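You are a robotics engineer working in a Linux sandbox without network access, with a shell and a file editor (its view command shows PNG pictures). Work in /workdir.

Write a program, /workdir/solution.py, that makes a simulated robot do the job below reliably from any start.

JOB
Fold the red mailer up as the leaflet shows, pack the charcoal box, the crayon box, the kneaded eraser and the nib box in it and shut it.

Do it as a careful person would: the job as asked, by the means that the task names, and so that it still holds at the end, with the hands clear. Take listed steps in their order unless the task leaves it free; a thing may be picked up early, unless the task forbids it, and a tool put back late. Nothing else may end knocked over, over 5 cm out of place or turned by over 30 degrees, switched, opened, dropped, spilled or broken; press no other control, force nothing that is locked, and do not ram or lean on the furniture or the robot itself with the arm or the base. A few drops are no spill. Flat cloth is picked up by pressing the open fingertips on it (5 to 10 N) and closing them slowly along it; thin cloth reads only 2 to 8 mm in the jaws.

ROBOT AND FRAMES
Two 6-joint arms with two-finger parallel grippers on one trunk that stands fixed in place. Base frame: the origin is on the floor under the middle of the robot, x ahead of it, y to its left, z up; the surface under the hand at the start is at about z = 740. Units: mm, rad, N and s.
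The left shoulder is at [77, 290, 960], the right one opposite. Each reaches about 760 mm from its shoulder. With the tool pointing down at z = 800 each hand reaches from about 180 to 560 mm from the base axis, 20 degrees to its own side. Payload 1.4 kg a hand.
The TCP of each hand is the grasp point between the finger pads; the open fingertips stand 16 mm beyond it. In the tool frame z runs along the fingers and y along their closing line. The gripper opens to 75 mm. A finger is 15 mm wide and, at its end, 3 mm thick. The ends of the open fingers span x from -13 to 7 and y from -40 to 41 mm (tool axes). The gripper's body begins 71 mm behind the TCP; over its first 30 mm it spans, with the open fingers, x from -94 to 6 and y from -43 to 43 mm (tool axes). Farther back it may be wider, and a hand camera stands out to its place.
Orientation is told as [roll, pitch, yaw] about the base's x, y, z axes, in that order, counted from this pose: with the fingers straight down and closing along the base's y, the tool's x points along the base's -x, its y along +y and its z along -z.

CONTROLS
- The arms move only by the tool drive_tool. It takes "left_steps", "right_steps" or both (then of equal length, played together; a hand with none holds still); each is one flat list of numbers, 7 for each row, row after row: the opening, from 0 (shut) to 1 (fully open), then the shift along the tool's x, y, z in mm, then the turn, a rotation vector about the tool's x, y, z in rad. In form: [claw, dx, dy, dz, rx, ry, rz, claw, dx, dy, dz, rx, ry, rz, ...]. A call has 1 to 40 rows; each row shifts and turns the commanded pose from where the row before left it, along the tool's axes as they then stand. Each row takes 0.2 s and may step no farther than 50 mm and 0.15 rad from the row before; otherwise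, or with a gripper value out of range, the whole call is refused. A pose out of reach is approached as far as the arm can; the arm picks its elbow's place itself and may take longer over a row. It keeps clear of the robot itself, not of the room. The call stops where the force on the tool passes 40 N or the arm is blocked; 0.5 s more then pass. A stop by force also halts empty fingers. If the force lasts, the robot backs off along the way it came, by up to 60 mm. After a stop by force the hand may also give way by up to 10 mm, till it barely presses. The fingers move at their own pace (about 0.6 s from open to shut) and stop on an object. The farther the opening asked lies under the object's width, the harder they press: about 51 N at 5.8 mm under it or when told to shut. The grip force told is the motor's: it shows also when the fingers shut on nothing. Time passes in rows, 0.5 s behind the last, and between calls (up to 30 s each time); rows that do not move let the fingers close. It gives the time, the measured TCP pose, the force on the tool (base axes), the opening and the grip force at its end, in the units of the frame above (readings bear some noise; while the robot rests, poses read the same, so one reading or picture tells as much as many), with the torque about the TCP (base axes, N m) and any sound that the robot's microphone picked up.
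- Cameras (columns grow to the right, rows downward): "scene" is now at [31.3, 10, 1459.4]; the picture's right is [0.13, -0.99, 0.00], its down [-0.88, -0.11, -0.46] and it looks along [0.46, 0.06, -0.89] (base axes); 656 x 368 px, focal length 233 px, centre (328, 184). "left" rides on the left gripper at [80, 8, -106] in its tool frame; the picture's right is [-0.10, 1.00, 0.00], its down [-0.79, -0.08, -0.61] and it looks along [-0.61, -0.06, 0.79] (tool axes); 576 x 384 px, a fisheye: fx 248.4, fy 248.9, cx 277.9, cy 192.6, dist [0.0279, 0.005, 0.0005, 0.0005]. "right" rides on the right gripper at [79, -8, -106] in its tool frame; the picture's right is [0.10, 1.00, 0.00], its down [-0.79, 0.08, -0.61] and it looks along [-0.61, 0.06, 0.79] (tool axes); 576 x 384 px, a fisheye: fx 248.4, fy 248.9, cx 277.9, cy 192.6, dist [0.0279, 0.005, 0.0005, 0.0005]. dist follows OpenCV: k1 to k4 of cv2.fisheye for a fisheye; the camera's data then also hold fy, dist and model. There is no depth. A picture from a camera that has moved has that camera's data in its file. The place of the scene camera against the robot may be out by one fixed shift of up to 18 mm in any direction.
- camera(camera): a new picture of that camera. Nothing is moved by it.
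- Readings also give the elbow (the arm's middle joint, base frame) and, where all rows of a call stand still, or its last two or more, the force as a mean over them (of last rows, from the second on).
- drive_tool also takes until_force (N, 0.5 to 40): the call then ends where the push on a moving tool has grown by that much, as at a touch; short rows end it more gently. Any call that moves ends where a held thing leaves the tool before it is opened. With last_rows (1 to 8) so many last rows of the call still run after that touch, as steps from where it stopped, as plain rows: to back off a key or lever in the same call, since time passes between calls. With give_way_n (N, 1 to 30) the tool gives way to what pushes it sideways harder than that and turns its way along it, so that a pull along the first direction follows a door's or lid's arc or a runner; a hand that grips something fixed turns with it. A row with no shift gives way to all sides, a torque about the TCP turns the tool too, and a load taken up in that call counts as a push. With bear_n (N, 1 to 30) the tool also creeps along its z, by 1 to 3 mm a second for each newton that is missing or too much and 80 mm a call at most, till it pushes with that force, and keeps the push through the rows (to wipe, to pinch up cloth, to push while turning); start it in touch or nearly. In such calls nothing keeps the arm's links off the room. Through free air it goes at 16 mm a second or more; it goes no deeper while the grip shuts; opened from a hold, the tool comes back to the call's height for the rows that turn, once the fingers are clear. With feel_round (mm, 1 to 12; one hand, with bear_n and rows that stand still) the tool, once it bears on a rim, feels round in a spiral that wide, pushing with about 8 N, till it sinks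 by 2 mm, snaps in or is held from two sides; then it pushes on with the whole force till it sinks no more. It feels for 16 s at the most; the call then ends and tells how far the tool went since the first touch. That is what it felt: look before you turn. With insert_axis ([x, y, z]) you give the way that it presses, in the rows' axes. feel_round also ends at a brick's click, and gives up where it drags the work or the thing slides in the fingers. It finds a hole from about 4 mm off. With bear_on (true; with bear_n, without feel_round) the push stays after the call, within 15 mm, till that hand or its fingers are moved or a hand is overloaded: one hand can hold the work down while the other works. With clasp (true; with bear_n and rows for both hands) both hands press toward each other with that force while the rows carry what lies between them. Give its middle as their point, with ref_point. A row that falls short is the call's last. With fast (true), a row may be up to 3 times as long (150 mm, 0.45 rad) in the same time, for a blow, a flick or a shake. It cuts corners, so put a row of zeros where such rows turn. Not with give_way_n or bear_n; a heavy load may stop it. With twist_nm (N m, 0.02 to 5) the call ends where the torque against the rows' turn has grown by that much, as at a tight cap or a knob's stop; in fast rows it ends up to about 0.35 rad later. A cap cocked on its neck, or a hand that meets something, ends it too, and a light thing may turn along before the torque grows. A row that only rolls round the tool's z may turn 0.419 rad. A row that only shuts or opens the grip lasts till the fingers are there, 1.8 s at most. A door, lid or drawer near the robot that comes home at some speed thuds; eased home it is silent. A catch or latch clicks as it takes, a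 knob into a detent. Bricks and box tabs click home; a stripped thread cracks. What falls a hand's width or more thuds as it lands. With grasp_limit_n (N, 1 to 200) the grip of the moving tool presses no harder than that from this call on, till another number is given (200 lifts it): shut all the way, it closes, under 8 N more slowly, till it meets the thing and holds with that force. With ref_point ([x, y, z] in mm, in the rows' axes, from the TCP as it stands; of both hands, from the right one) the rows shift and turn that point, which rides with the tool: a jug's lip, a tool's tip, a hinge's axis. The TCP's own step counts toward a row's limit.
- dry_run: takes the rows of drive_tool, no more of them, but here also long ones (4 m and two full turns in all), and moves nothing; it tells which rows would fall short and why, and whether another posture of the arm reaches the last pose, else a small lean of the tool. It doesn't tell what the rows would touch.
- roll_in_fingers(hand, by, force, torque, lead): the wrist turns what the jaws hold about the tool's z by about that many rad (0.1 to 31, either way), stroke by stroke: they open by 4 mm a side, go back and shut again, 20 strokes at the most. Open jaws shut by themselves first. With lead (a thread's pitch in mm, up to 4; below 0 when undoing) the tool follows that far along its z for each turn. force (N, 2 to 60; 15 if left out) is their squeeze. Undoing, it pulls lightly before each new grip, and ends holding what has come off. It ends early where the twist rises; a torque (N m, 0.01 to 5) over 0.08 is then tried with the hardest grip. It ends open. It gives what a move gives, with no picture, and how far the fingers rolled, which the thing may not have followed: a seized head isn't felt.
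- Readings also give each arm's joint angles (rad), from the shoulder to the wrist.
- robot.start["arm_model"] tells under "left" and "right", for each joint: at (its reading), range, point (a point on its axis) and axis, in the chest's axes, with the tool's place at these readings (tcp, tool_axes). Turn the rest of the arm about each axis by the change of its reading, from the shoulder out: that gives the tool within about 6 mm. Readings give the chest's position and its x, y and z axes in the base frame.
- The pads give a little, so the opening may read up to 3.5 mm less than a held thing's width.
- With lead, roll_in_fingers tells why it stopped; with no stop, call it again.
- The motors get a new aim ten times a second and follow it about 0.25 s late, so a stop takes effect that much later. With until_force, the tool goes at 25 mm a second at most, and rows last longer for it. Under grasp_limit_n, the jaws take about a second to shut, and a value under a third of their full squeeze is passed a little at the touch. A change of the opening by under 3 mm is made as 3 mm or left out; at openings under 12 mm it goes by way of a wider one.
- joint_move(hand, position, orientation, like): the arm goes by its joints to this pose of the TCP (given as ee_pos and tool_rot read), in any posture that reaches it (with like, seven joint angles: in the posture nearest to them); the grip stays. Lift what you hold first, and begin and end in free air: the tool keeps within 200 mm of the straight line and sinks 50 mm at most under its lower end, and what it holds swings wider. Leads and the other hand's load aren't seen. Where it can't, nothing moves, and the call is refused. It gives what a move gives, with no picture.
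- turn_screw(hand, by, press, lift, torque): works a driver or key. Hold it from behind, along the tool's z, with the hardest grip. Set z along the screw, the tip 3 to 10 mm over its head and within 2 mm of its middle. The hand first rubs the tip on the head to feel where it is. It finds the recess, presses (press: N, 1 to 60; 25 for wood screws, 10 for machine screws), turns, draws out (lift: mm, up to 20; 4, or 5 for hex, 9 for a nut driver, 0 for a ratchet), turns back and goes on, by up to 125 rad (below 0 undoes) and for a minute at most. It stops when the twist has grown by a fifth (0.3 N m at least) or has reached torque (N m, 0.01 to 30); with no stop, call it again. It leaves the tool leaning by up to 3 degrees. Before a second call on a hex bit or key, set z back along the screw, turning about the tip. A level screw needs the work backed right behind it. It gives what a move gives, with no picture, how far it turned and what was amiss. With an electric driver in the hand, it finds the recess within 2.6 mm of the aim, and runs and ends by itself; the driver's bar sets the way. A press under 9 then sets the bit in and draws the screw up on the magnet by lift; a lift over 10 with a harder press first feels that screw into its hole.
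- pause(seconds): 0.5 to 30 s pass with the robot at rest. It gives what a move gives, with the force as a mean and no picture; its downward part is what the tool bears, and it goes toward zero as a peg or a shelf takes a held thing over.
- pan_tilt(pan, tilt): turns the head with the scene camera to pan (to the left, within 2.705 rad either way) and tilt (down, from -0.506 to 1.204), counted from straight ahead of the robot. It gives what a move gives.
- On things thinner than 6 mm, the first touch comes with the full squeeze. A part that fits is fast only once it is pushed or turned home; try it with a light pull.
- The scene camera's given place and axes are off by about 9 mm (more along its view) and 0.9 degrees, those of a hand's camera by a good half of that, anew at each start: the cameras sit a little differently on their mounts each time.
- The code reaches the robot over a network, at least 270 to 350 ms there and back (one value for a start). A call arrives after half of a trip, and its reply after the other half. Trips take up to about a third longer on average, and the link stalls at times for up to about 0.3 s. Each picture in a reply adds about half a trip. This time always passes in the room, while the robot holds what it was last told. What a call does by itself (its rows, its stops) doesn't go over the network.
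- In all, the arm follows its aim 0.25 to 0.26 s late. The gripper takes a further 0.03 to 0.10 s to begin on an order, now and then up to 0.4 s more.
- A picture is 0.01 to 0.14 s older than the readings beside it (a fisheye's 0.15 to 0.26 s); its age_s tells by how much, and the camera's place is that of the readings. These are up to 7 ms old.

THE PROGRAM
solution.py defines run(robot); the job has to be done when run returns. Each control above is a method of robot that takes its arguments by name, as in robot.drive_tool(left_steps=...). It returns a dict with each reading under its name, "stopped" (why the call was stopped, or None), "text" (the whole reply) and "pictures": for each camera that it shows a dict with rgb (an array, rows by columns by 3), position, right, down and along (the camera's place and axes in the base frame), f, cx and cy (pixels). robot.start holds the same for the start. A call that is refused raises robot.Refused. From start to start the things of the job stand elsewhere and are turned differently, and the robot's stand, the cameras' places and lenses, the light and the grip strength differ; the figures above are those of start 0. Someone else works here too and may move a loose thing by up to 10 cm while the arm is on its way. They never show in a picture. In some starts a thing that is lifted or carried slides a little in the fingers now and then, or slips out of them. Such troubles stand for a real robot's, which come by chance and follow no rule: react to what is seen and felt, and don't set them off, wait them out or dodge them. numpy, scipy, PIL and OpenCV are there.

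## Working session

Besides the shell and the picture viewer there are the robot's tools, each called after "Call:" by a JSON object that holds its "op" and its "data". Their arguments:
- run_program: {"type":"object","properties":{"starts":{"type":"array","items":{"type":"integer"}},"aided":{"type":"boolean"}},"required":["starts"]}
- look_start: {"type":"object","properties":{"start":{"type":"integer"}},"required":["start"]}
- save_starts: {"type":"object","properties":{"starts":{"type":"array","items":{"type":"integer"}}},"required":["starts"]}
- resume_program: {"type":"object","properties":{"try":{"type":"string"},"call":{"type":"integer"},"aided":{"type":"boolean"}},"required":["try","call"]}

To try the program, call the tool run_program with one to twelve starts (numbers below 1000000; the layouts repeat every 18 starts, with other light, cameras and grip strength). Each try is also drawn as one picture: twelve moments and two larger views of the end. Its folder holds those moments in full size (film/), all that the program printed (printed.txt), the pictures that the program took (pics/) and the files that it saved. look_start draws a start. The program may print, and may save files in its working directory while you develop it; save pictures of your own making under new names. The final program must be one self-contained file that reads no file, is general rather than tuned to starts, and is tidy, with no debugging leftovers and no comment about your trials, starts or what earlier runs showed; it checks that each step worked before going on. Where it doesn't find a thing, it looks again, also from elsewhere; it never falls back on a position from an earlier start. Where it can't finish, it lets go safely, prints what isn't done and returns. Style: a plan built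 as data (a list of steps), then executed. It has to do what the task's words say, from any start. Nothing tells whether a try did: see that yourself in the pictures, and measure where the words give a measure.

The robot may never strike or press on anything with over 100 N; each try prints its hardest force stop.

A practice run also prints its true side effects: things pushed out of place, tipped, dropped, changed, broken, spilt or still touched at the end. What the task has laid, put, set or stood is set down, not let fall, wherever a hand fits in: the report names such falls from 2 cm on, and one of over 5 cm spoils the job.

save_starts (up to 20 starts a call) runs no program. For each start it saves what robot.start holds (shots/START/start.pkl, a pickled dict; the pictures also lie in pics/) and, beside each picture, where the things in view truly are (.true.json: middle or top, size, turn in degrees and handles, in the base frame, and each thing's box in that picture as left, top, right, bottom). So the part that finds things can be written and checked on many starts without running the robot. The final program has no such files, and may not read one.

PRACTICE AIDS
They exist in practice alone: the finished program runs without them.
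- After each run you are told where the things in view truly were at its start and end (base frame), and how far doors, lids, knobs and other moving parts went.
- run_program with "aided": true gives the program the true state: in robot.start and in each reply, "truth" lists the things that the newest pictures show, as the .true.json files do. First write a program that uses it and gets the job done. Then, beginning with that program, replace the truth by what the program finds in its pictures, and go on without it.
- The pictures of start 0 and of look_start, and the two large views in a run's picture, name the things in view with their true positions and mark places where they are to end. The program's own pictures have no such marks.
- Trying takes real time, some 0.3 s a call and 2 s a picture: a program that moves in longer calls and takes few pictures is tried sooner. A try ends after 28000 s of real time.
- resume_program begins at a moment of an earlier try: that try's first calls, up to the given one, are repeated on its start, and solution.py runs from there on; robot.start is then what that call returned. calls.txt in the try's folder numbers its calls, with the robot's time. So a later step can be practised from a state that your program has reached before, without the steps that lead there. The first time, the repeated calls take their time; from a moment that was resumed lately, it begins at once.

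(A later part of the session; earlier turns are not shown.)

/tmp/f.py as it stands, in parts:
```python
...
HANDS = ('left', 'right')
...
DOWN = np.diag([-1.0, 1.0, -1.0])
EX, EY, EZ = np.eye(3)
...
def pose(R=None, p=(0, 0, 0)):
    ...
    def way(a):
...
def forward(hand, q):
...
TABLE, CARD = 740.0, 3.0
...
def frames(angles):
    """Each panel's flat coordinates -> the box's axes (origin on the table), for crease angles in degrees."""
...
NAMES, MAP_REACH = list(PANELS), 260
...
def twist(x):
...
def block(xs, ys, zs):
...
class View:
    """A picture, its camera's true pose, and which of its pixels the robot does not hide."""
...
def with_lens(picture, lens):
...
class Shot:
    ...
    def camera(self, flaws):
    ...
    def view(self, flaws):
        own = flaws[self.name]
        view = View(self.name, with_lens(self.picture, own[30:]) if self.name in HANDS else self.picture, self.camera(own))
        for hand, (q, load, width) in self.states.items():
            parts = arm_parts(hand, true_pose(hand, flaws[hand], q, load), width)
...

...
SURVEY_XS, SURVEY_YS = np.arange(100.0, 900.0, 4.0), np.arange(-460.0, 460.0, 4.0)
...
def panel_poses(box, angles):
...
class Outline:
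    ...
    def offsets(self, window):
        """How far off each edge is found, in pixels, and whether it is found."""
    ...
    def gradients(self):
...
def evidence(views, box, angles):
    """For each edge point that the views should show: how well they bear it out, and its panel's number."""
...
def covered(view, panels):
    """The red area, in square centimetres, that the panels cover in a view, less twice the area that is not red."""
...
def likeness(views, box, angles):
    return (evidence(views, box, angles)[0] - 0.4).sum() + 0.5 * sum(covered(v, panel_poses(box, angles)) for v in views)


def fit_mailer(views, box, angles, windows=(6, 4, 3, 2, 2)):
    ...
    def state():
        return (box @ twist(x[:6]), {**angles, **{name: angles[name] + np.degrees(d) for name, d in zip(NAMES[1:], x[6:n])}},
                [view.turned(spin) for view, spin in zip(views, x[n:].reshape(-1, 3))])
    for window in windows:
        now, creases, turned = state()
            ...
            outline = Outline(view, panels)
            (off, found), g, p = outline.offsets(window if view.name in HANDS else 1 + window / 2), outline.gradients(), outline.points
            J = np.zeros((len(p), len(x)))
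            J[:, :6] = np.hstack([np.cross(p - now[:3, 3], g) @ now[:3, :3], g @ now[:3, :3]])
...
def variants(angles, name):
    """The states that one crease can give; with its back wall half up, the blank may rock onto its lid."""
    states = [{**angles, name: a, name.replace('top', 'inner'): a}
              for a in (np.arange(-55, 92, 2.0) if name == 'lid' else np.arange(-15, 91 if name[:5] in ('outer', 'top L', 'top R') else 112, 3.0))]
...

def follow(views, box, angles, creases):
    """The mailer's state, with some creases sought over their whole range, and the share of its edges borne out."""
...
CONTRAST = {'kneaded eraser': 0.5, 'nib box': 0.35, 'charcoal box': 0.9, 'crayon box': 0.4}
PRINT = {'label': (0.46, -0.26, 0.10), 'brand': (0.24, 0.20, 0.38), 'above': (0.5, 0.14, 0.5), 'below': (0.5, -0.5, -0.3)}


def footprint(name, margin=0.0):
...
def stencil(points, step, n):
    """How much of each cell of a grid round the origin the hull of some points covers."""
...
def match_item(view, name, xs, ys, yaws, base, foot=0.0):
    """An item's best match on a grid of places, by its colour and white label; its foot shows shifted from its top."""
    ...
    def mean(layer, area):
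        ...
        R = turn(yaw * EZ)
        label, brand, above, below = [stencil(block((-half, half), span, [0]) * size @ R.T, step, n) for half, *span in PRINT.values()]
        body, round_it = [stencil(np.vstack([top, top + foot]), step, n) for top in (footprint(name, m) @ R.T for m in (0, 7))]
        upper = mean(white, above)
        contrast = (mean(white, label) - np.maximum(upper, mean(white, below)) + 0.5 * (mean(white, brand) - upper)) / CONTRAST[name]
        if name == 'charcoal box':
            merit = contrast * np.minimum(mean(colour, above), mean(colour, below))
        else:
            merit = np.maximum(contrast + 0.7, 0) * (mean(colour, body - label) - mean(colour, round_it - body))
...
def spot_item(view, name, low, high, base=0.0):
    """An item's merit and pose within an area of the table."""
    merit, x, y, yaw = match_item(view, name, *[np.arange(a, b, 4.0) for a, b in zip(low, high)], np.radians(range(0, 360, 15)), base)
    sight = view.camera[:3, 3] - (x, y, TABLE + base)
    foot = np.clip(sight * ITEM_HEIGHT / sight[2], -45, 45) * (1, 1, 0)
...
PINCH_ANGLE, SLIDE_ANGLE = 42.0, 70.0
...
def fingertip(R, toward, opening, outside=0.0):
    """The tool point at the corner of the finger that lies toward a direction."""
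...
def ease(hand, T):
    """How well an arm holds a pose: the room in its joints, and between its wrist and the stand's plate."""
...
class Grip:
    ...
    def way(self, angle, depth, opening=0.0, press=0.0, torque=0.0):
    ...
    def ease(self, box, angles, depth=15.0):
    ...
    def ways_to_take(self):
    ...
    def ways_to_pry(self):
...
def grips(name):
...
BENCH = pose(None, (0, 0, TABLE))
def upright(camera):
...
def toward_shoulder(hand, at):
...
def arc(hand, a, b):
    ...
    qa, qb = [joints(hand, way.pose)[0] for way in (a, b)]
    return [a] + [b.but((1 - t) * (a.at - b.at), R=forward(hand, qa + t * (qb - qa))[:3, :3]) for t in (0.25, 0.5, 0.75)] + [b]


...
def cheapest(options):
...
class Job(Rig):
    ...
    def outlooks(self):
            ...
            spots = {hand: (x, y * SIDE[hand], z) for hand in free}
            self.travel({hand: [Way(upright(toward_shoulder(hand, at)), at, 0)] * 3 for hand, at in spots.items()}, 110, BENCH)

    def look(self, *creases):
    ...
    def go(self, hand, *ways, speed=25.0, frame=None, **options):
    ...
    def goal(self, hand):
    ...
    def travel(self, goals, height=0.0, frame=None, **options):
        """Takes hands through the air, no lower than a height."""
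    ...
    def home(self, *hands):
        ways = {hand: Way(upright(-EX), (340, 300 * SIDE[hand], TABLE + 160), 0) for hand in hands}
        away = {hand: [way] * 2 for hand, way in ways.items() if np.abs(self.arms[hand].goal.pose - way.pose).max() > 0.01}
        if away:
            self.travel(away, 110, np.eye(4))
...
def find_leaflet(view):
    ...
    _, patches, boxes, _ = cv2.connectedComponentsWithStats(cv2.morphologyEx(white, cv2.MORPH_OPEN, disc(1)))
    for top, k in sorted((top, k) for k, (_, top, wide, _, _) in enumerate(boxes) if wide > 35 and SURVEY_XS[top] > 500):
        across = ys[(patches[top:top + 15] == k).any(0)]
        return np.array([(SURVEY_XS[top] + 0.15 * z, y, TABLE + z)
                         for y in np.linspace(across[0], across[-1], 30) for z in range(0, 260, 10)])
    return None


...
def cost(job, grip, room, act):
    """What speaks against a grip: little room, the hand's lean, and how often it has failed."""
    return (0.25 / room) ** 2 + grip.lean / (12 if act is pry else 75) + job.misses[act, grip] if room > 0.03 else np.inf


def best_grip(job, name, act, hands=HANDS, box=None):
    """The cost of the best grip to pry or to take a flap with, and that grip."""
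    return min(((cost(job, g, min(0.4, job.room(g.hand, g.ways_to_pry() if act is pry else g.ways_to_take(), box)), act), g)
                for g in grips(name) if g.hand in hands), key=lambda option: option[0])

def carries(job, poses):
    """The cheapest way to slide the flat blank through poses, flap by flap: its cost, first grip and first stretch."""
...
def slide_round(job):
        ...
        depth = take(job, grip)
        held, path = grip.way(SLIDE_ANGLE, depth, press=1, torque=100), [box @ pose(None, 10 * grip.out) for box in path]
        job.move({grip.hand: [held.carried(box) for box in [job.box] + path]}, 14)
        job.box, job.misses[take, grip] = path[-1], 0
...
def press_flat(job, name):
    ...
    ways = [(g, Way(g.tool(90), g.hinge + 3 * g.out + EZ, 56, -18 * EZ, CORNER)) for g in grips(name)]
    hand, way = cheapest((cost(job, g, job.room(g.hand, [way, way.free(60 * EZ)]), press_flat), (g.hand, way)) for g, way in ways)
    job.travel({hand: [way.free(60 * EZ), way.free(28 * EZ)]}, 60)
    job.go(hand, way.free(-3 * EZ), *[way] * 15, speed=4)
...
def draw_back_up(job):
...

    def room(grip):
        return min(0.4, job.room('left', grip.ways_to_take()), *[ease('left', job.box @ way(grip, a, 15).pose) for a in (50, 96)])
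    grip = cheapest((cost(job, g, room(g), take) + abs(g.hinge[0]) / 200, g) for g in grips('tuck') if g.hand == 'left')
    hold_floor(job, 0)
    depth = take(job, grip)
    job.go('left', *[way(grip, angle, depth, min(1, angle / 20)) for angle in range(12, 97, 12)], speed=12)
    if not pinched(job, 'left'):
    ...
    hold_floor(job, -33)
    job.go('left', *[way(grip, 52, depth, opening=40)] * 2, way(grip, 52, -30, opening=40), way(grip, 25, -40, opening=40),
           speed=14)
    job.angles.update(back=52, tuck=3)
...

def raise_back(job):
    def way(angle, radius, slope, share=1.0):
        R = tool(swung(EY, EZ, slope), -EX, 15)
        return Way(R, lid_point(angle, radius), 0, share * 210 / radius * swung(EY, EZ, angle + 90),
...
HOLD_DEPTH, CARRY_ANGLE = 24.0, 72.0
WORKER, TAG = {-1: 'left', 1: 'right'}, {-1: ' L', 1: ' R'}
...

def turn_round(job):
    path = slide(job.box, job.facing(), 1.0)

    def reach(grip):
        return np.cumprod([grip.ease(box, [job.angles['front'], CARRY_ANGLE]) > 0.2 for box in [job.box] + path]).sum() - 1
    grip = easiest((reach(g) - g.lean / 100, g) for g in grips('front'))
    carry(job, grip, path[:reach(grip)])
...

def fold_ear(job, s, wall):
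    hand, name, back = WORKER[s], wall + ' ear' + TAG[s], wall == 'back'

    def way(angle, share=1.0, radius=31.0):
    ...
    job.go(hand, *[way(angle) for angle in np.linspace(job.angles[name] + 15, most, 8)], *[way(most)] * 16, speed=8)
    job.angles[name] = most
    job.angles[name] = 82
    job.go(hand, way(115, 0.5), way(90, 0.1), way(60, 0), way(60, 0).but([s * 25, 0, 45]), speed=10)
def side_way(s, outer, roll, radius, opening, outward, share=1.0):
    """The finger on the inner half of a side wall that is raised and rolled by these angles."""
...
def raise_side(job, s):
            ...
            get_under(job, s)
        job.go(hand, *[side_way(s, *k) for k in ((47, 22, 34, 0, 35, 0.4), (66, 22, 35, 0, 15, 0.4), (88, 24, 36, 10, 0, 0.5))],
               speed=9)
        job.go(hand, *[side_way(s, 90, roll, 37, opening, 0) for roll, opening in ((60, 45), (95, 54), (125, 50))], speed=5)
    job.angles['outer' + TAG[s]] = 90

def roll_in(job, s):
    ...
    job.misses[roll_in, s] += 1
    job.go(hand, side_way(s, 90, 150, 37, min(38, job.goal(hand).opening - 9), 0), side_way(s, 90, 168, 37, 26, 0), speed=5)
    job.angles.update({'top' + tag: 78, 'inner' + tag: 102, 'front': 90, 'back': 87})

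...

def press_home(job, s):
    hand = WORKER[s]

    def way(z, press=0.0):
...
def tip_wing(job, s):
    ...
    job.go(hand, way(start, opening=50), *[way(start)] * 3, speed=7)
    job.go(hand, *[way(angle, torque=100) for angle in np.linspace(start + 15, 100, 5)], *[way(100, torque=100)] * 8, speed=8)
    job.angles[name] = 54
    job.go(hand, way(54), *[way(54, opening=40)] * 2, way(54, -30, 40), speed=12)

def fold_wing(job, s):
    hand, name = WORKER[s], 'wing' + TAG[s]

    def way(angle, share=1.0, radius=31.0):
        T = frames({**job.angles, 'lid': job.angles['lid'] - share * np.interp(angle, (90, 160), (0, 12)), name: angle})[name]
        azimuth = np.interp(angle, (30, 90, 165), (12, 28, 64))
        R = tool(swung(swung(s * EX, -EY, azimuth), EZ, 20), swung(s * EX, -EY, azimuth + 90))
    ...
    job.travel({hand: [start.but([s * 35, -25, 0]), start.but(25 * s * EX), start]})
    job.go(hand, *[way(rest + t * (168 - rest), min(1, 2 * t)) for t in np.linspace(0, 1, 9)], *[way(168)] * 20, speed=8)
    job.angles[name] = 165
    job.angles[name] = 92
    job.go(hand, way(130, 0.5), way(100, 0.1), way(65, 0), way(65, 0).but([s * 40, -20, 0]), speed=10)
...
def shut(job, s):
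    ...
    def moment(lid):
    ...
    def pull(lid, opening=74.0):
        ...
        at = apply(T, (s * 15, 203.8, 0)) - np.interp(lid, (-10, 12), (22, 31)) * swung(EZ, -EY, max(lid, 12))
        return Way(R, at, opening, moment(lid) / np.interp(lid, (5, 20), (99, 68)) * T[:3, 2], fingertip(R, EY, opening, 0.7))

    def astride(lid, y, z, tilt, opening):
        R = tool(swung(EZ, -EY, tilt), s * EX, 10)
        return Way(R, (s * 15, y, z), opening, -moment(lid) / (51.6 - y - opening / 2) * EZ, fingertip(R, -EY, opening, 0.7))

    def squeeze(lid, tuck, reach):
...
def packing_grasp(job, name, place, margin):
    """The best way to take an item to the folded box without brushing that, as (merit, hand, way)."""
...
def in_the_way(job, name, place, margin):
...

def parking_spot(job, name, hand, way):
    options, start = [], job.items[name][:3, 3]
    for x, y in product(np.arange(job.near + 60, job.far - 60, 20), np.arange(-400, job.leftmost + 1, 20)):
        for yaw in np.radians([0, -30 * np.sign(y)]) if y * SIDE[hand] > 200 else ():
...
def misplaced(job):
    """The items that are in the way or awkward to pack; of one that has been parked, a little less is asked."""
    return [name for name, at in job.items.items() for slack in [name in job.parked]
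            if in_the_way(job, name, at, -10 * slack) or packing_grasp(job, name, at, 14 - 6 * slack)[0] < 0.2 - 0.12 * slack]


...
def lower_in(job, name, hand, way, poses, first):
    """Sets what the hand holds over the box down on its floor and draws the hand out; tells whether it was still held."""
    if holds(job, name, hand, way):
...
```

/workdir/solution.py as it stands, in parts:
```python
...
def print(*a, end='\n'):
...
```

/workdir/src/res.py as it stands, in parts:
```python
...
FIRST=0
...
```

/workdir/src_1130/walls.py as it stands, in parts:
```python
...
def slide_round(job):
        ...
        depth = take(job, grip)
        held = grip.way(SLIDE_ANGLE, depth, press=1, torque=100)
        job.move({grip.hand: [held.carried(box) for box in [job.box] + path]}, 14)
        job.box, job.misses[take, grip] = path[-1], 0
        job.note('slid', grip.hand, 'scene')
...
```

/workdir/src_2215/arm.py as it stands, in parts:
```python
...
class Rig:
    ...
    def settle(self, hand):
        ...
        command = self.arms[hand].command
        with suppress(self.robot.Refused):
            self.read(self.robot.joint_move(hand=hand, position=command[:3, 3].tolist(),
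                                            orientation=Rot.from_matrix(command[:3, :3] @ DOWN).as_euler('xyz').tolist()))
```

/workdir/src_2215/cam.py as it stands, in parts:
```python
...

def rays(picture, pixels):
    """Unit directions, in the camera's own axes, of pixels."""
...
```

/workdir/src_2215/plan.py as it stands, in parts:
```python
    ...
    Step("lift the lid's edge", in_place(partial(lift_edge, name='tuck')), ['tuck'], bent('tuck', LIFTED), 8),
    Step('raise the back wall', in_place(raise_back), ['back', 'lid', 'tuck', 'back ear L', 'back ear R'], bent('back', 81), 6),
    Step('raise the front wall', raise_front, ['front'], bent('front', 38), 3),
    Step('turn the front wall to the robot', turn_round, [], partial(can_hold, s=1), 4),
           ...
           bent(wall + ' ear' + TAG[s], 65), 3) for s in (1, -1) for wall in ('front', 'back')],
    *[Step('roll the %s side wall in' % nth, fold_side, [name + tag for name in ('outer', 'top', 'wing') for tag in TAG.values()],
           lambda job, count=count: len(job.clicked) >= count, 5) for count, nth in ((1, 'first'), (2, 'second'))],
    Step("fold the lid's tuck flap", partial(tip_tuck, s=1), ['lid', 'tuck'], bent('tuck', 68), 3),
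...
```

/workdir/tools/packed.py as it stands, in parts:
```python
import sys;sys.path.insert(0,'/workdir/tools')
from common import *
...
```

```bash
cd /workdir && python tools/final.py /tmp/before.py >/dev/null && cat > /tmp/e.py <<'EOF'
import sys;sys.path.insert(0,'/workdir/tools')
from ed import *
sub('eyes',"""        view = View(self.name, with_lens(self.picture, own[30:]) if self.name in HANDS else self.picture, self.camera(own))
""","""        picture = with_lens(self.picture, own[30:]) if self.name in HANDS else self.picture
        view = View(self.name, picture, self.camera(own))
""")
sub('track',"""    return (evidence(views, box, angles)[0] - 0.4).sum() + 0.5 * sum(covered(v, panel_poses(box, angles)) for v in views)
""","""    area = sum(covered(view, panel_poses(box, angles)) for view in views)
    return (evidence(views, box, angles)[0] - 0.4).sum() + 0.5 * area
""")
sub('track',"""        return (box @ twist(x[:6]), {**angles, **{name: angles[name] + np.degrees(d) for name, d in zip(NAMES[1:], x[6:n])}},
""","""        return (box @ twist(x[:6]),
                {**angles, **{name: angles[name] + np.degrees(d) for name, d in zip(NAMES[1:], x[6:n])}},
""")
sub('track',"""            (off, found), g, p = outline.offsets(window if view.name in HANDS else 1 + window / 2), outline.gradients(), outline.points
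""","""            off, found = outline.offsets(window if view.name in HANDS else 1 + window / 2)
            g, p = outline.gradients(), outline.points
""")
cut('track',"    states = [{**angles, name: a,","def follow","""    low, high, step = (-55, 92, 2.0) if name == 'lid' else (-15, 91 if name.startswith(('outer', 'top')) else 112, 3.0)
    states = [{**angles, name: a, name.replace('top', 'inner'): a} for a in np.arange(low, high, step)]
    if name == 'back':
        return [{**state, 'floor': rocked}
                for state in states for rocked in {0.0, state[name] * (12 < state[name] < 70)}]
    return states


""")
sub('spot',"""PRINT = {'label': (0.46, -0.26, 0.10), 'brand': (0.24, 0.20, 0.38), 'above': (0.5, 0.14, 0.5), 'below': (0.5, -0.5, -0.3)}""",
"""PRINT = {'label': (0.46, -0.26, 0.10), 'brand': (0.24, 0.20, 0.38),
         'above': (0.5, 0.14, 0.5), 'below': (0.5, -0.5, -0.3)}""")
cut('spot',"        label, brand, above, below = ","        if name == 'charcoal box':","""        label, brand, above, below = [stencil(block((-half, half), span, [0]) * size @ R.T, step, n)
                                      for half, *span in PRINT.values()]
        body, round_it = [stencil(np.vstack([top, top + foot]), step, n)
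                          for top in (footprint(name, margin) @ R.T for margin in (0, 7))]
        upper, lower = mean(white, above), mean(white, below)
        contrast = (mean(white, label) - np.maximum(upper, lower) + 0.5 * (mean(white, brand) - upper)) / CONTRAST[name]
""")
sub('spot',"""    merit, x, y, yaw = match_item(view, name, *[np.arange(a, b, 4.0) for a, b in zip(low, high)], np.radians(range(0, 360, 15)), base)
""","""    xs, ys = [np.arange(a, b, 4.0) for a, b in zip(low, high)]
    merit, x, y, yaw = match_item(view, name, xs, ys, np.radians(range(0, 360, 15)), base)
""")
cut('arm',"        with suppress(self.robot.Refused):\n            self.read(self.robot.joint_move",None,"""        orientation = Rot.from_matrix(command[:3, :3] @ DOWN).as_euler('xyz').tolist()
        with suppress(self.robot.Refused):
            self.read(self.robot.joint_move(hand=hand, position=command[:3, 3].tolist(), orientation=orientation))


""")
sub('job',"""    return [a] + [b.but((1 - t) * (a.at - b.at), R=forward(hand, qa + t * (qb - qa))[:3, :3]) for t in (0.25, 0.5, 0.75)] + [b]
""","""    between = [b.but((1 - t) * (a.at - b.at), R=forward(hand, qa + t * (qb - qa))[:3, :3]) for t in (0.25, 0.5, 0.75)]
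    return [a, *between, b]
""")
sub('job',"""            self.travel({hand: [Way(upright(toward_shoulder(hand, at)), at, 0)] * 3 for hand, at in spots.items()}, 110, BENCH)
""","""            ways = {hand: [Way(upright(toward_shoulder(hand, at)), at, 0)] * 3 for hand, at in spots.items()}
            self.travel(ways, 110, BENCH)
""")
sub('job',"""        away = {hand: [way] * 2 for hand, way in ways.items() if np.abs""","""        away = {hand: [way] * 2 for hand, way in ways.items()
                if np.abs""")
sub('survey',"""    for top, k in sorted((top, k) for k, (_, top, wide, _, _) in enumerate(boxes) if wide > 35 and SURVEY_XS[top] > 500):
        across = ys[(patches[top:top + 15] == k).any(0)]
        return np.array([(SURVEY_XS[top] + 0.15 * z, y, TABLE + z)
                         for y in np.linspace(across[0], across[-1], 30) for z in range(0, 260, 10)])
    return None
""","""    sheets = [(top, k) for k, (_, top, wide, _, _) in enumerate(boxes) if wide > 35 and SURVEY_XS[top] > 500]
    if not sheets:
        return None
    top, k = min(sheets)
    across = ys[(patches[top:top + 15] == k).any(0)]
    return np.array([(SURVEY_XS[top] + 0.15 * z, y, TABLE + z)
                     for y in np.linspace(across[0], across[-1], 30) for z in range(0, 260, 10)])
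""")
sub('walls',"""    return (0.25 / room) ** 2 + grip.lean / (12 if act is pry else 75) + job.misses[act, grip] if room > 0.03 else np.inf
""","""    if room <= 0.03:
        return np.inf
    return (0.25 / room) ** 2 + grip.lean / (12 if act is pry else 75) + job.misses[act, grip]
""")
cut('walls',"    return min(((cost(job, g, min(0.4, job.room(g.hand, g.ways_to_pry()","def carries","""    def room(grip):
        return min(0.4, job.room(grip.hand, grip.ways_to_pry() if act is pry else grip.ways_to_take(), box))
    return min(((cost(job, g, room(g), act), g) for g in grips(name) if g.hand in hands), key=lambda option: option[0])


""")
sub('walls',"press_flat), (g.hand, way)) for g, way in ways)","press_flat), (g.hand, way))\n                         for g, way in ways)")
sub('walls',"""        return min(0.4, job.room('left', grip.ways_to_take()), *[ease('left', job.box @ way(grip, a, 15).pose) for a in (50, 96)])
    grip = cheapest((cost(job, g, room(g), take) + abs(g.hinge[0]) / 200, g) for g in grips('tuck') if g.hand == 'left')
""","""        raised = [ease('left', job.box @ way(grip, angle, 15).pose) for angle in (50, 96)]
        return min(0.4, job.room('left', grip.ways_to_take()), *raised)
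    grip = cheapest((cost(job, g, room(g), take) + abs(g.hinge[0]) / 200, g) for g in grips('tuck') if g.hand == 'left')
""")
sub('walls',"""    job.go('left', *[way(grip, 52, depth, opening=40)] * 2, way(grip, 52, -30, opening=40), way(grip, 25, -40, opening=40),
           speed=14)""","""    job.go('left', *[way(grip, 52, depth, opening=40)] * 2, way(grip, 52, -30, opening=40),
           way(grip, 25, -40, opening=40), speed=14)""")
sub('walls',"""        held, path = grip.way(SLIDE_ANGLE, depth, press=1, torque=100), [box @ pose(None, 10 * grip.out) for box in path]
""","""        held = grip.way(SLIDE_ANGLE, depth, press=1, torque=100)
        path = [box @ pose(None, 10 * grip.out) for box in path]
""")
sub('walls',"def raise_back(job):\n",'def raise_back(job):\n    """Pushes the back wall far over from behind, low down, so that it springs back to upright."""\n')
sub('sides',"""        return np.cumprod([grip.ease(box, [job.angles['front'], CARRY_ANGLE]) > 0.2 for box in [job.box] + path]).sum() - 1
""","""        easy = [grip.ease(box, [job.angles['front'], CARRY_ANGLE]) > 0.2 for box in [job.box] + path]
        return np.cumprod(easy).sum() - 1
""")
sub('sides',"""        job.go(hand, *[side_way(s, *k) for k in ((47, 22, 34, 0, 35, 0.4), (66, 22, 35, 0, 15, 0.4), (88, 24, 36, 10, 0, 0.5))],
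               speed=9)
        job.go(hand, *[side_way(s, 90, roll, 37, opening, 0) for roll, opening in ((60, 45), (95, 54), (125, 50))], speed=5)
""","""        job.go(hand, side_way(s, 47, 22, 34, 0, 35, 0.4), side_way(s, 66, 22, 35, 0, 15, 0.4),
               side_way(s, 88, 24, 36, 10, 0, 0.5), speed=9)
        job.go(hand, *[side_way(s, 90, roll, 37, gap, 0) for roll, gap in ((60, 45), (95, 54), (125, 50))], speed=5)
""")
sub('sides',"""    job.go(hand, side_way(s, 90, 150, 37, min(38, job.goal(hand).opening - 9), 0), side_way(s, 90, 168, 37, 26, 0), speed=5)
""","""    narrower = min(38, job.goal(hand).opening - 9)
    job.go(hand, side_way(s, 90, 150, 37, narrower, 0), side_way(s, 90, 168, 37, 26, 0), speed=5)
""")
sub('sides',"    job.angles[name] = most\n","")
sub('sides',"def fold_ear(job, s, wall):\n",'def fold_ear(job, s, wall):\n    """Pushes an ear of the front or back wall far in with a fingertip, so that it springs back to square."""\n')
sub('sides',"def press_home(job, s):\n",'def press_home(job, s):\n    """Presses on the top of a rolled side wall, so that its tab sits deep in the slot."""\n')
sub('lid',"    job.angles[name] = 165\n","")
sub('lid',"def fold_wing(job, s):\n",'def fold_wing(job, s):\n    """Pushes a wing nearly flat onto the lid, so that it springs back to square."""\n')
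sub('lid',"""    job.go(hand, *[way(angle, torque=100) for angle in np.linspace(start + 15, 100, 5)], *[way(100, torque=100)] * 8, speed=8)
""","""    job.go(hand, *[way(angle, torque=100) for angle in (*np.linspace(start + 15, 100, 5), *[100] * 8)], speed=8)
""")
sub('lid',"""        T = frames({**job.angles, 'lid': job.angles['lid'] - share * np.interp(angle, (90, 160), (0, 12)), name: angle})[name]
""","""        lid = job.angles['lid'] - share * np.interp(angle, (90, 160), (0, 12))
        T = frames({**job.angles, 'lid': lid, name: angle})[name]
""")
sub('lid',"for t in np.linspace(0, 1, 9)], *[way(168)] * 20, speed=8)","for t in np.linspace(0, 1, 9)],\n           *[way(168)] * 20, speed=8)")
sub('lid',"""        return Way(R, at, opening, moment(lid) / np.interp(lid, (5, 20), (99, 68)) * T[:3, 2], fingertip(R, EY, opening, 0.7))
""","""        force = moment(lid) / np.interp(lid, (5, 20), (99, 68)) * T[:3, 2]
        return Way(R, at, opening, force, fingertip(R, EY, opening, 0.7))
""")
sub('lid',"""        return Way(R, (s * 15, y, z), opening, -moment(lid) / (51.6 - y - opening / 2) * EZ, fingertip(R, -EY, opening, 0.7))
""","""        force = -moment(lid) / (51.6 - y - opening / 2) * EZ
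        return Way(R, (s * 15, y, z), opening, force, fingertip(R, -EY, opening, 0.7))
""")
sub('items',"def parking_spot(job, name, hand, way):\n",'def parking_spot(job, name, hand, way):\n    """A place for an item that is out of the way, apart from the others and handy to pack from."""\n')
sub('items',"""    return [name for name, at in job.items.items() for slack in [name in job.parked]
            if in_the_way(job, name, at, -10 * slack) or packing_grasp(job, name, at, 14 - 6 * slack)[0] < 0.2 - 0.12 * slack]
""","""    def amiss(name, place):
        margin, clearance, room = (-10, 8, 0.08) if name in job.parked else (0, 14, 0.2)
        return in_the_way(job, name, place, margin) or packing_grasp(job, name, place, clearance)[0] < room
    return [name for name, place in job.items.items() if amiss(name, place)]
""")
sub('items',"Sets what the hand holds over the box down on its floor and draws the hand out; tells whether it was still held.","Sets an item down on the box's floor and draws the hand out; tells whether the item was still held.")
sub('plan',"""    Step('raise the back wall', in_place(raise_back), ['back', 'lid', 'tuck', 'back ear L', 'back ear R'], bent('back', 81), 6),""",
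"""    Step('raise the back wall', in_place(raise_back), ['back', 'lid', 'tuck', 'back ear L', 'back ear R'],
         bent('back', 81), 6),""")
sub('plan',"""fold_side, [name + tag for name in ('outer', 'top', 'wing') for tag in TAG.values()],
""","""fold_side, ['outer L', 'outer R', 'top L', 'top R', 'wing L', 'wing R'],
""")
s=open('/workdir/src/cam.py').read();i=s.index('def rays');open('/workdir/tools/rays.txt','w').write(s[i:]);open('/workdir/src/cam.py','w').write(s[:i])
EOF
python /tmp/e.py && python tools/final.py /tmp/f.py && awk 'length($0)>120 {print NR": "$0}' /tmp/f.py; sed -n 55,75p src/plan.py; tail -c 200 src/arm.py | cat -A | tail -4; tail -c 100 src/cam.py | cat -A | tail -4
```

```text
unused set()
undefined set()
twice set()
2086 lines; over 120: 0 over 132: []
no doc ['turn_round']


def attempt(job, step, act):
    try:
        act(job)
    except Trouble as trouble:
        print('%s: %s' % (step.name, trouble))
        job.tell([f.name + ':%d' % f.lineno for f in traceback.extract_tb(trouble.__traceback__)][1:5])
        back_off(job)


def carry_out(job, step):
    """Tries a step till it is seen to be done; tells whether it is."""
    for _ in range(step.tries):
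        if job.views and step.done(job):
            break
        job.begin(step)
        if job.views or not job.measured:
            attempt(job, step, step.act)
        if job.measured and not job.views:
            attempt(job, step, lambda job: job.look(*step.creases))
        with suppress(self.robot.Refused):$
            self.read(self.robot.joint_move(hand=hand, position=command[:3, 3].tolist(), orientation=orientation))$
$
$
                  picture['cy'] - 0.5 + picture.get('fy', picture['f']) * scale * p[..., 1]], -1)$
$
$
```

```bash
cd /workdir && cat > /tmp/e.py <<'EOF'
import sys;sys.path.insert(0,'/workdir/tools')
from ed import *
sub('sides',"def turn_round(job):\n",'def turn_round(job):\n    """Turns the box by its front wall toward the robot, as far as one grip allows."""\n')
sub('plan',"    except Trouble as trouble:\n        print('%s: %s'","    except (Trouble, ValueError) as trouble:\n        print('%s: %s'")
EOF
python /tmp/e.py && python tools/final.py /tmp/f.py && ./go.sh && wc -c src/res.py solution.py && grep -c "drop" solution.py; timeout 550 python tools/check.py 6 | tail -5 | cut -c1-200
```

```text
unused set()
undefined set()
twice set()
2087 lines; over 120: 0 over 132: []
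no doc []
    38 src/res.py
105337 solution.py
105375 total
1
213 card right row 3/5 7 body front ['pack', 'bring_in']
214 card right row 0/4 8 body front ['pack', 'bring_in']
220 LID right row 3/4 0 body tuck ['shut_lid', 'shut']
221 LID right row 6/24 0 f-2 tuck ['shut_lid', 'shut']
ok 230 calls 773 s
```

Call:
{"op": "run_program", "data": {"starts": [36,37,38,39,41,43,45,47,50,51,52,53]}}

```text
start 36: the program ran to its end; ended at 1288 s after 466 calls; force stops 0; side effects: none; picture: runs/098_start36/film.png
truly, at the start (base frame, mm): red mailer middle [362.0, -55.0, 741.0], turned 70.0 degrees; charcoal box middle [250.0, 348.0, 748.0], turned -70.0 degrees; red mailer inside top [358.0, -53.0, 743.0], turned 70.0 degrees; crayon box middle [448.0, -322.0, 748.0], turned 61.0 degrees; kneaded eraser middle [336.0, 211.0, 748.0], turned 171.0 degrees; nib box middle [585.0, -184.0, 748.0], turned 41.0 degrees; red mailer right inner wall middle [425.0, 118.0, 741.0], turned to -0.0 degrees (shut 90.0, open 0.0); red mailer right back ear middle [330.0, 82.0, 741.0], turned to 0.0 degrees (shut 90.0, open 0.0); red mailer right wall top middle [415.0, 91.0, 741.0], turned to -0.0 degrees (shut 90.0, open 0.0); red mailer right outer wall middle [405.0, 63.0, 741.0], turned to -0.0 degrees (shut 90.0, open 0.0); red mailer right lid wing middle [253.0, 99.0, 741.0], turned to 0.0 degrees (shut 90.0, open 0.0); red mailer left outer wall middle [319.0, -172.0, 741.0], turned to -0.0 degrees (shut 90.0, open 0.0); red mailer left back ear middle [249.0, -138.0, 741.0], turned to 0.0 degrees (shut 90.0, open 0.0); red mailer left wall top middle [308.0, -200.0, 741.0], turned to 0.0 degrees (shut 90.0, open 0.0); red mailer back wall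 middle [288.0, -28.0, 741.0], turned to -0.0 degrees (shut 90.0, open 0.0); red mailer left inner wall middle [298.0, -227.0, 741.0], turned to 0.0 degrees (shut 90.0, open 0.0)
truly, at the end (base frame, mm): red mailer right wall top middle [400.0, -97.0, 794.0], turned to 94.1 degrees (shut 90.0, open 0.0); red mailer right outer wall middle [400.0, -101.0, 768.0], turned to 89.5 degrees (shut 90.0, open 0.0); red mailer left wall top middle [411.0, 93.0, 794.0], turned to 94.7 degrees (shut 90.0, open 0.0); red mailer right inner wall middle [401.0, -93.0, 768.0], turned to 85.2 degrees (shut 90.0, open 0.0); red mailer right lid wing middle [401.0, -90.0, 773.0], turned to 88.8 degrees (shut 90.0, open 0.0); red mailer left outer wall middle [411.0, 96.0, 768.0], turned to 89.5 degrees (shut 90.0, open 0.0); red mailer left inner wall middle [411.0, 89.0, 768.0], turned to 84.6 degrees (shut 90.0, open 0.0); red mailer left lid wing middle [411.0, 83.0, 773.0], turned to 93.4 degrees (shut 90.0, open 0.0); red mailer lid middle [406.0, -2.0, 792.0], turned to 91.4 degrees (shut 90.0, open 0.0); red mailer front wall middle [354.0, 1.0, 768.0], turned to 89.3 degrees (shut 90.0, open 0.0); red mailer back wall middle [456.0, -5.0, 768.0], turned to 91.2 degrees (shut 90.0, open 0.0); straight arm middle [439.0, -621.0, 747.0], turned -84.0 degrees; bent leg middle [309.0, -683.0, 751.0], turned -95.0 degrees
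truly, parts that move: red mailer right inner wall turns from 90 (shut) to 0 (open) degrees: -0 at the start, -0 to 111.3 on the way, 85.2 at the end; red mailer right back ear turns from 90 (shut) to 0 (open) degrees: 0 at the start, -33.5 to 141.3 on the way, 89.4 at the end; red mailer right wall top turns from 90 (shut) to 0 (open) degrees: -0 at the start, -0 to 95.3 on the way, 94.1 at the end; red mailer right outer wall turns from 90 (shut) to 0 (open) degrees: -0 at the start, -0 to 90.5 on the way, 89.5 at the end; red mailer right lid wing turns from 90 (shut) to 0 (open) degrees: 0 at the start, 0 to 153.1 on the way, 88.8 at the end; red mailer left outer wall turns from 90 (shut) to 0 (open) degrees: -0 at the start, -0 to 90.5 on the way, 89.5 at the end; red mailer left back ear turns from 90 (shut) to 0 (open) degrees: 0 at the start, -33.5 to 138 on the way, 89.4 at the end; red mailer left wall top turns from 90 (shut) to 0 (open) degrees: 0 at the start, -0.1 to 95 on the way, 94.7 at the end

start 37: the program ran to its end; ended at 1299 s after 453 calls; force stops 0; side effects: none; picture: runs/098_start37/film.png
truly, at the start (base frame, mm): red mailer middle [377.0, 3.0, 741.0], turned -87.0 degrees; charcoal box middle [542.0, 316.0, 748.0], turned -117.0 degrees; red mailer inside top [381.0, 3.0, 743.0], turned -87.0 degrees; crayon box middle [357.0, -305.0, 748.0], turned -44.0 degrees; kneaded eraser middle [378.0, 283.0, 748.0], turned 107.0 degrees; nib box middle [585.0, -254.0, 748.0], turned 97.0 degrees; red mailer left wall top middle [370.0, 158.0, 741.0], turned to -0.0 degrees (shut 90.0, open 0.0); red mailer left inner wall middle [368.0, 187.0, 741.0], turned to 0.0 degrees (shut 90.0, open 0.0); red mailer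 left outer wall middle [371.0, 128.0, 741.0], turned to -0.0 degrees (shut 90.0, open 0.0); red mailer left front ear middle [295.0, 117.0, 741.0], turned to -0.0 degrees (shut 90.0, open 0.0); red mailer left back ear middle [448.0, 124.0, 741.0], turned to 0.0 degrees (shut 90.0, open 0.0); red mailer right front ear middle [306.0, -118.0, 741.0], turned to -0.0 degrees (shut 90.0, open 0.0); red mailer right outer wall middle [383.0, -122.0, 741.0], turned to -0.0 degrees (shut 90.0, open 0.0); red mailer right wall top middle [384.0, -152.0, 741.0], turned to -0.0 degrees (shut 90.0, open 0.0); red mailer right inner wall middle [386.0, -180.0, 741.0], turned to 0.0 degrees (shut 90.0, open 0.0); red mailer front wall middle [299.0, -1.0, 741.0], turned to 0.0 degrees (shut 90.0, open 0.0)
truly, at the end (base frame, mm): red mailer right wall top middle [393.0, -105.0, 794.0], turned to 94.2 degrees (shut 90.0, open 0.0); red mailer right outer wall middle [393.0, -108.0, 768.0], turned to 89.5 degrees (shut 90.0, open 0.0); red mailer left wall top middle [408.0, 85.0, 794.0], turned to 94.8 degrees (shut 90.0, open 0.0); red mailer right inner wall middle [393.0, -101.0, 768.0], turned to 85.0 degrees (shut 90.0, open 0.0); red mailer right lid wing middle [394.0, -97.0, 773.0], turned to 89.0 degrees (shut 90.0, open 0.0); red mailer left outer wall middle [408.0, 88.0, 768.0], turned to 89.5 degrees (shut 90.0, open 0.0); red mailer left inner wall middle [408.0, 81.0, 768.0], turned to 84.4 degrees (shut 90.0, open 0.0); red mailer left lid wing middle [408.0, 76.0, 773.0], turned to 94.0 degrees (shut 90.0, open 0.0); red mailer lid middle [401.0, -10.0, 792.0], turned to 91.3 degrees (shut 90.0, open 0.0); red mailer front wall middle [349.0, -6.0, 768.0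], turned to 89.3 degrees (shut 90.0, open 0.0); red mailer tuck flap middle [352.0, -6.0, 767.0], turned to 88.2 degrees (shut 90.0, open 0.0); red mailer back wall middle [451.0, -14.0, 768.0], turned to 91.2 degrees (shut 90.0, open 0.0); straight arm middle [489.0, -621.0, 747.0], turned -84.0 degrees; bent leg middle [359.0, -683.0, 751.0], turned -95.0 degrees
truly, parts that move: red mailer left wall top turns from 90 (shut) to 0 (open) degrees: -0 at the start, -0 to 97.2 on the way, 94.8 at the end; red mailer left inner wall turns from 90 (shut) to 0 (open) degrees: 0 at the start, 0 to 111.6 on the way, 84.4 at the end; red mailer left outer wall turns from 90 (shut) to 0 (open) degrees: -0 at the start, -0 to 90.5 on the way, 89.5 at the end; red mailer left front ear turns from 90 (shut) to 0 (open) degrees: -0 at the start, -0 to 144.8 on the way, 89.4 at the end; red mailer left back ear turns from 90 (shut) to 0 (open) degrees: 0 at the start, -27.9 to 145.1 on the way, 89.4 at the end; red mailer right front ear turns from 90 (shut) to 0 (open) degrees: -0 at the start, -0 to 143.9 on the way, 89.4 at the end; red mailer right outer wall turns from 90 (shut) to 0 (open) degrees: -0 at the start, -0 to 90.5 on the way, 89.5 at the end; red mailer right wall top turns from 90 (shut) to 0 (open) degrees: -0 at the start, -0 to 95.1 on the way, 94.2 at the end

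start 38: the program ran to its end; ended at 1285 s after 459 calls; force stops 0; side effects: none; picture: runs/098_start38/film.png
truly, at the start (base frame, mm): red mailer middle [465.0, 150.0, 741.0], turned -43.0 degrees; charcoal box middle [525.0, 444.0, 748.0], turned 3.0 degrees; red mailer inside top [468.0, 153.0, 743.0], turned -43.0 degrees; crayon box middle [671.0, -55.0, 748.0], turned 101.0 degrees; kneaded eraser middle [395.0, 415.0, 748.0], turned -29.0 degrees; nib box middle [432.0, -204.0, 748.0], turned -159.0 degrees; red mailer left inner wall middle [330.0, 275.0, 741.0], turned to -0.0 degrees (shut 90.0, open 0.0); red mailer left wall top middle [352.0, 255.0, 741.0], turned to -0.0 degrees (shut 90.0, open 0.0); red mailer left back ear middle [431.0, 286.0, 741.0], turned to 0.0 degrees (shut 90.0, open 0.0); red mailer left outer wall middle [373.0, 235.0, 741.0], turned to -0.0 degrees (shut 90.0, open 0.0); bent leg middle [409.0, -583.0, 751.0], turned -95.0 degrees; red mailer left lid wing middle [493.0, 335.0, 741.0], turned to 0.0 degrees (shut 90.0, open 0.0); red mailer left front ear middle [327.0, 174.0, 741.0], turned to -0.0 degrees (shut 90.0, open 0.0); straight arm middle [539.0, -521.0, 747.0], turned -84.0 degrees; red mailer back wall middle [518.0, 207.0, 741.0], turned to -0.0 degrees (shut 90.0, open 0.0); red mailer lid middle [570.0, 262.0, 741.0], turned to -0.0 degrees (shut 90.0, open 0.0)
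truly, at the end (base frame, mm): red mailer middle [416.0, -6.0, 741.0], turned -90.0 degrees; charcoal box middle [425.0, 12.0, 751.0], turned 0.0 degrees; red mailer inside top [420.0, -6.0, 743.0], turned -90.0 degrees; crayon box middle [588.0, -392.0, 748.0], turned 30.0 degrees; kneaded eraser middle [423.0, 54.0, 751.0], turned 1.0 degrees; nib box middle [418.0, -71.0, 751.0], turned -179.0 degrees; red mailer left wall top middle [416.0, 89.0, 794.0], turned to 93.7 degrees (shut 90.0, open 0.0); red mailer right wall top middle [416.0, -101.0, 794.0], turned to 94.7 degrees (shut 90.0, open 0.0); red mailer left outer wall middle [416.0, 92.0, 768.0], turned to 89.5 degrees (shut 90.0, open 0.0); red mailer right outer wall middle [416.0, -105.0, 768.0], turned to 89.5 degrees (shut 90.0, open 0.0); red mailer left lid wing middle [481.0, 79.0, 847.0], turned to 94.5 degrees (shut 90.0, open 0.0); red mailer right lid wing middle [481.0, -93.0, 847.0], turned to 90.1 degrees (shut 90.0, open 0.0); red mailer left inner wall middle [416.0, 85.0, 768.0], turned to 85.5 degrees (shut 90.0, open 0.0); red mailer right inner wall middle [416.0, -97.0, 768.0], turned to 84.5 degrees (shut 90.0, open 0.0); bent leg middle [409.0, -583.0, 751.0], turned -95.0 degrees; red mailer front wall middle [365.0, -6.0, 768.0], turned to 90.4 degrees (shut 90.0, open 0.0)
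truly, parts that move: red mailer left inner wall turns from 90 (shut) to 0 (open) degrees: -0 at the start, -0 to 111.7 on the way, 85.5 at the end; red mailer left wall top turns from 90 (shut) to 0 (open) degrees: -0 at the start, -0 to 95.1 on the way, 93.7 at the end; red mailer left back ear turns from 90 (shut) to 0 (open) degrees: 0 at the start, -23.5 to 141.1 on the way, 89.4 at the end; red mailer left outer wall turns from 90 (shut) to 0 (open) degrees: -0 at the start, -0 to 90.5 on the way, 89.5 at the end; red mailer left lid wing turns from 90 (shut) to 0 (open) degrees: 0 at the start, 0 to 163.1 on the way, 94.5 at the end; red mailer left front ear turns from 90 (shut) to 0 (open) degrees: -0 at the start, -0 to 144.9 on the way, 89.4 at the end; red mailer back wall turns from 90 (shut) to 0 (open) degrees: -0 at the start, -0 to 144.6 on the way, 89.3 at the end; red mailer lid turns from 90 (shut) to 0 (open) degrees: -0 at the start, -62.7 to 4.6 on the way, -33.7 at the end

start 39: the program ran to its end; ended at 1361 s after 461 calls; force stops 0; side effects: none; picture: runs/098_start39/film.png
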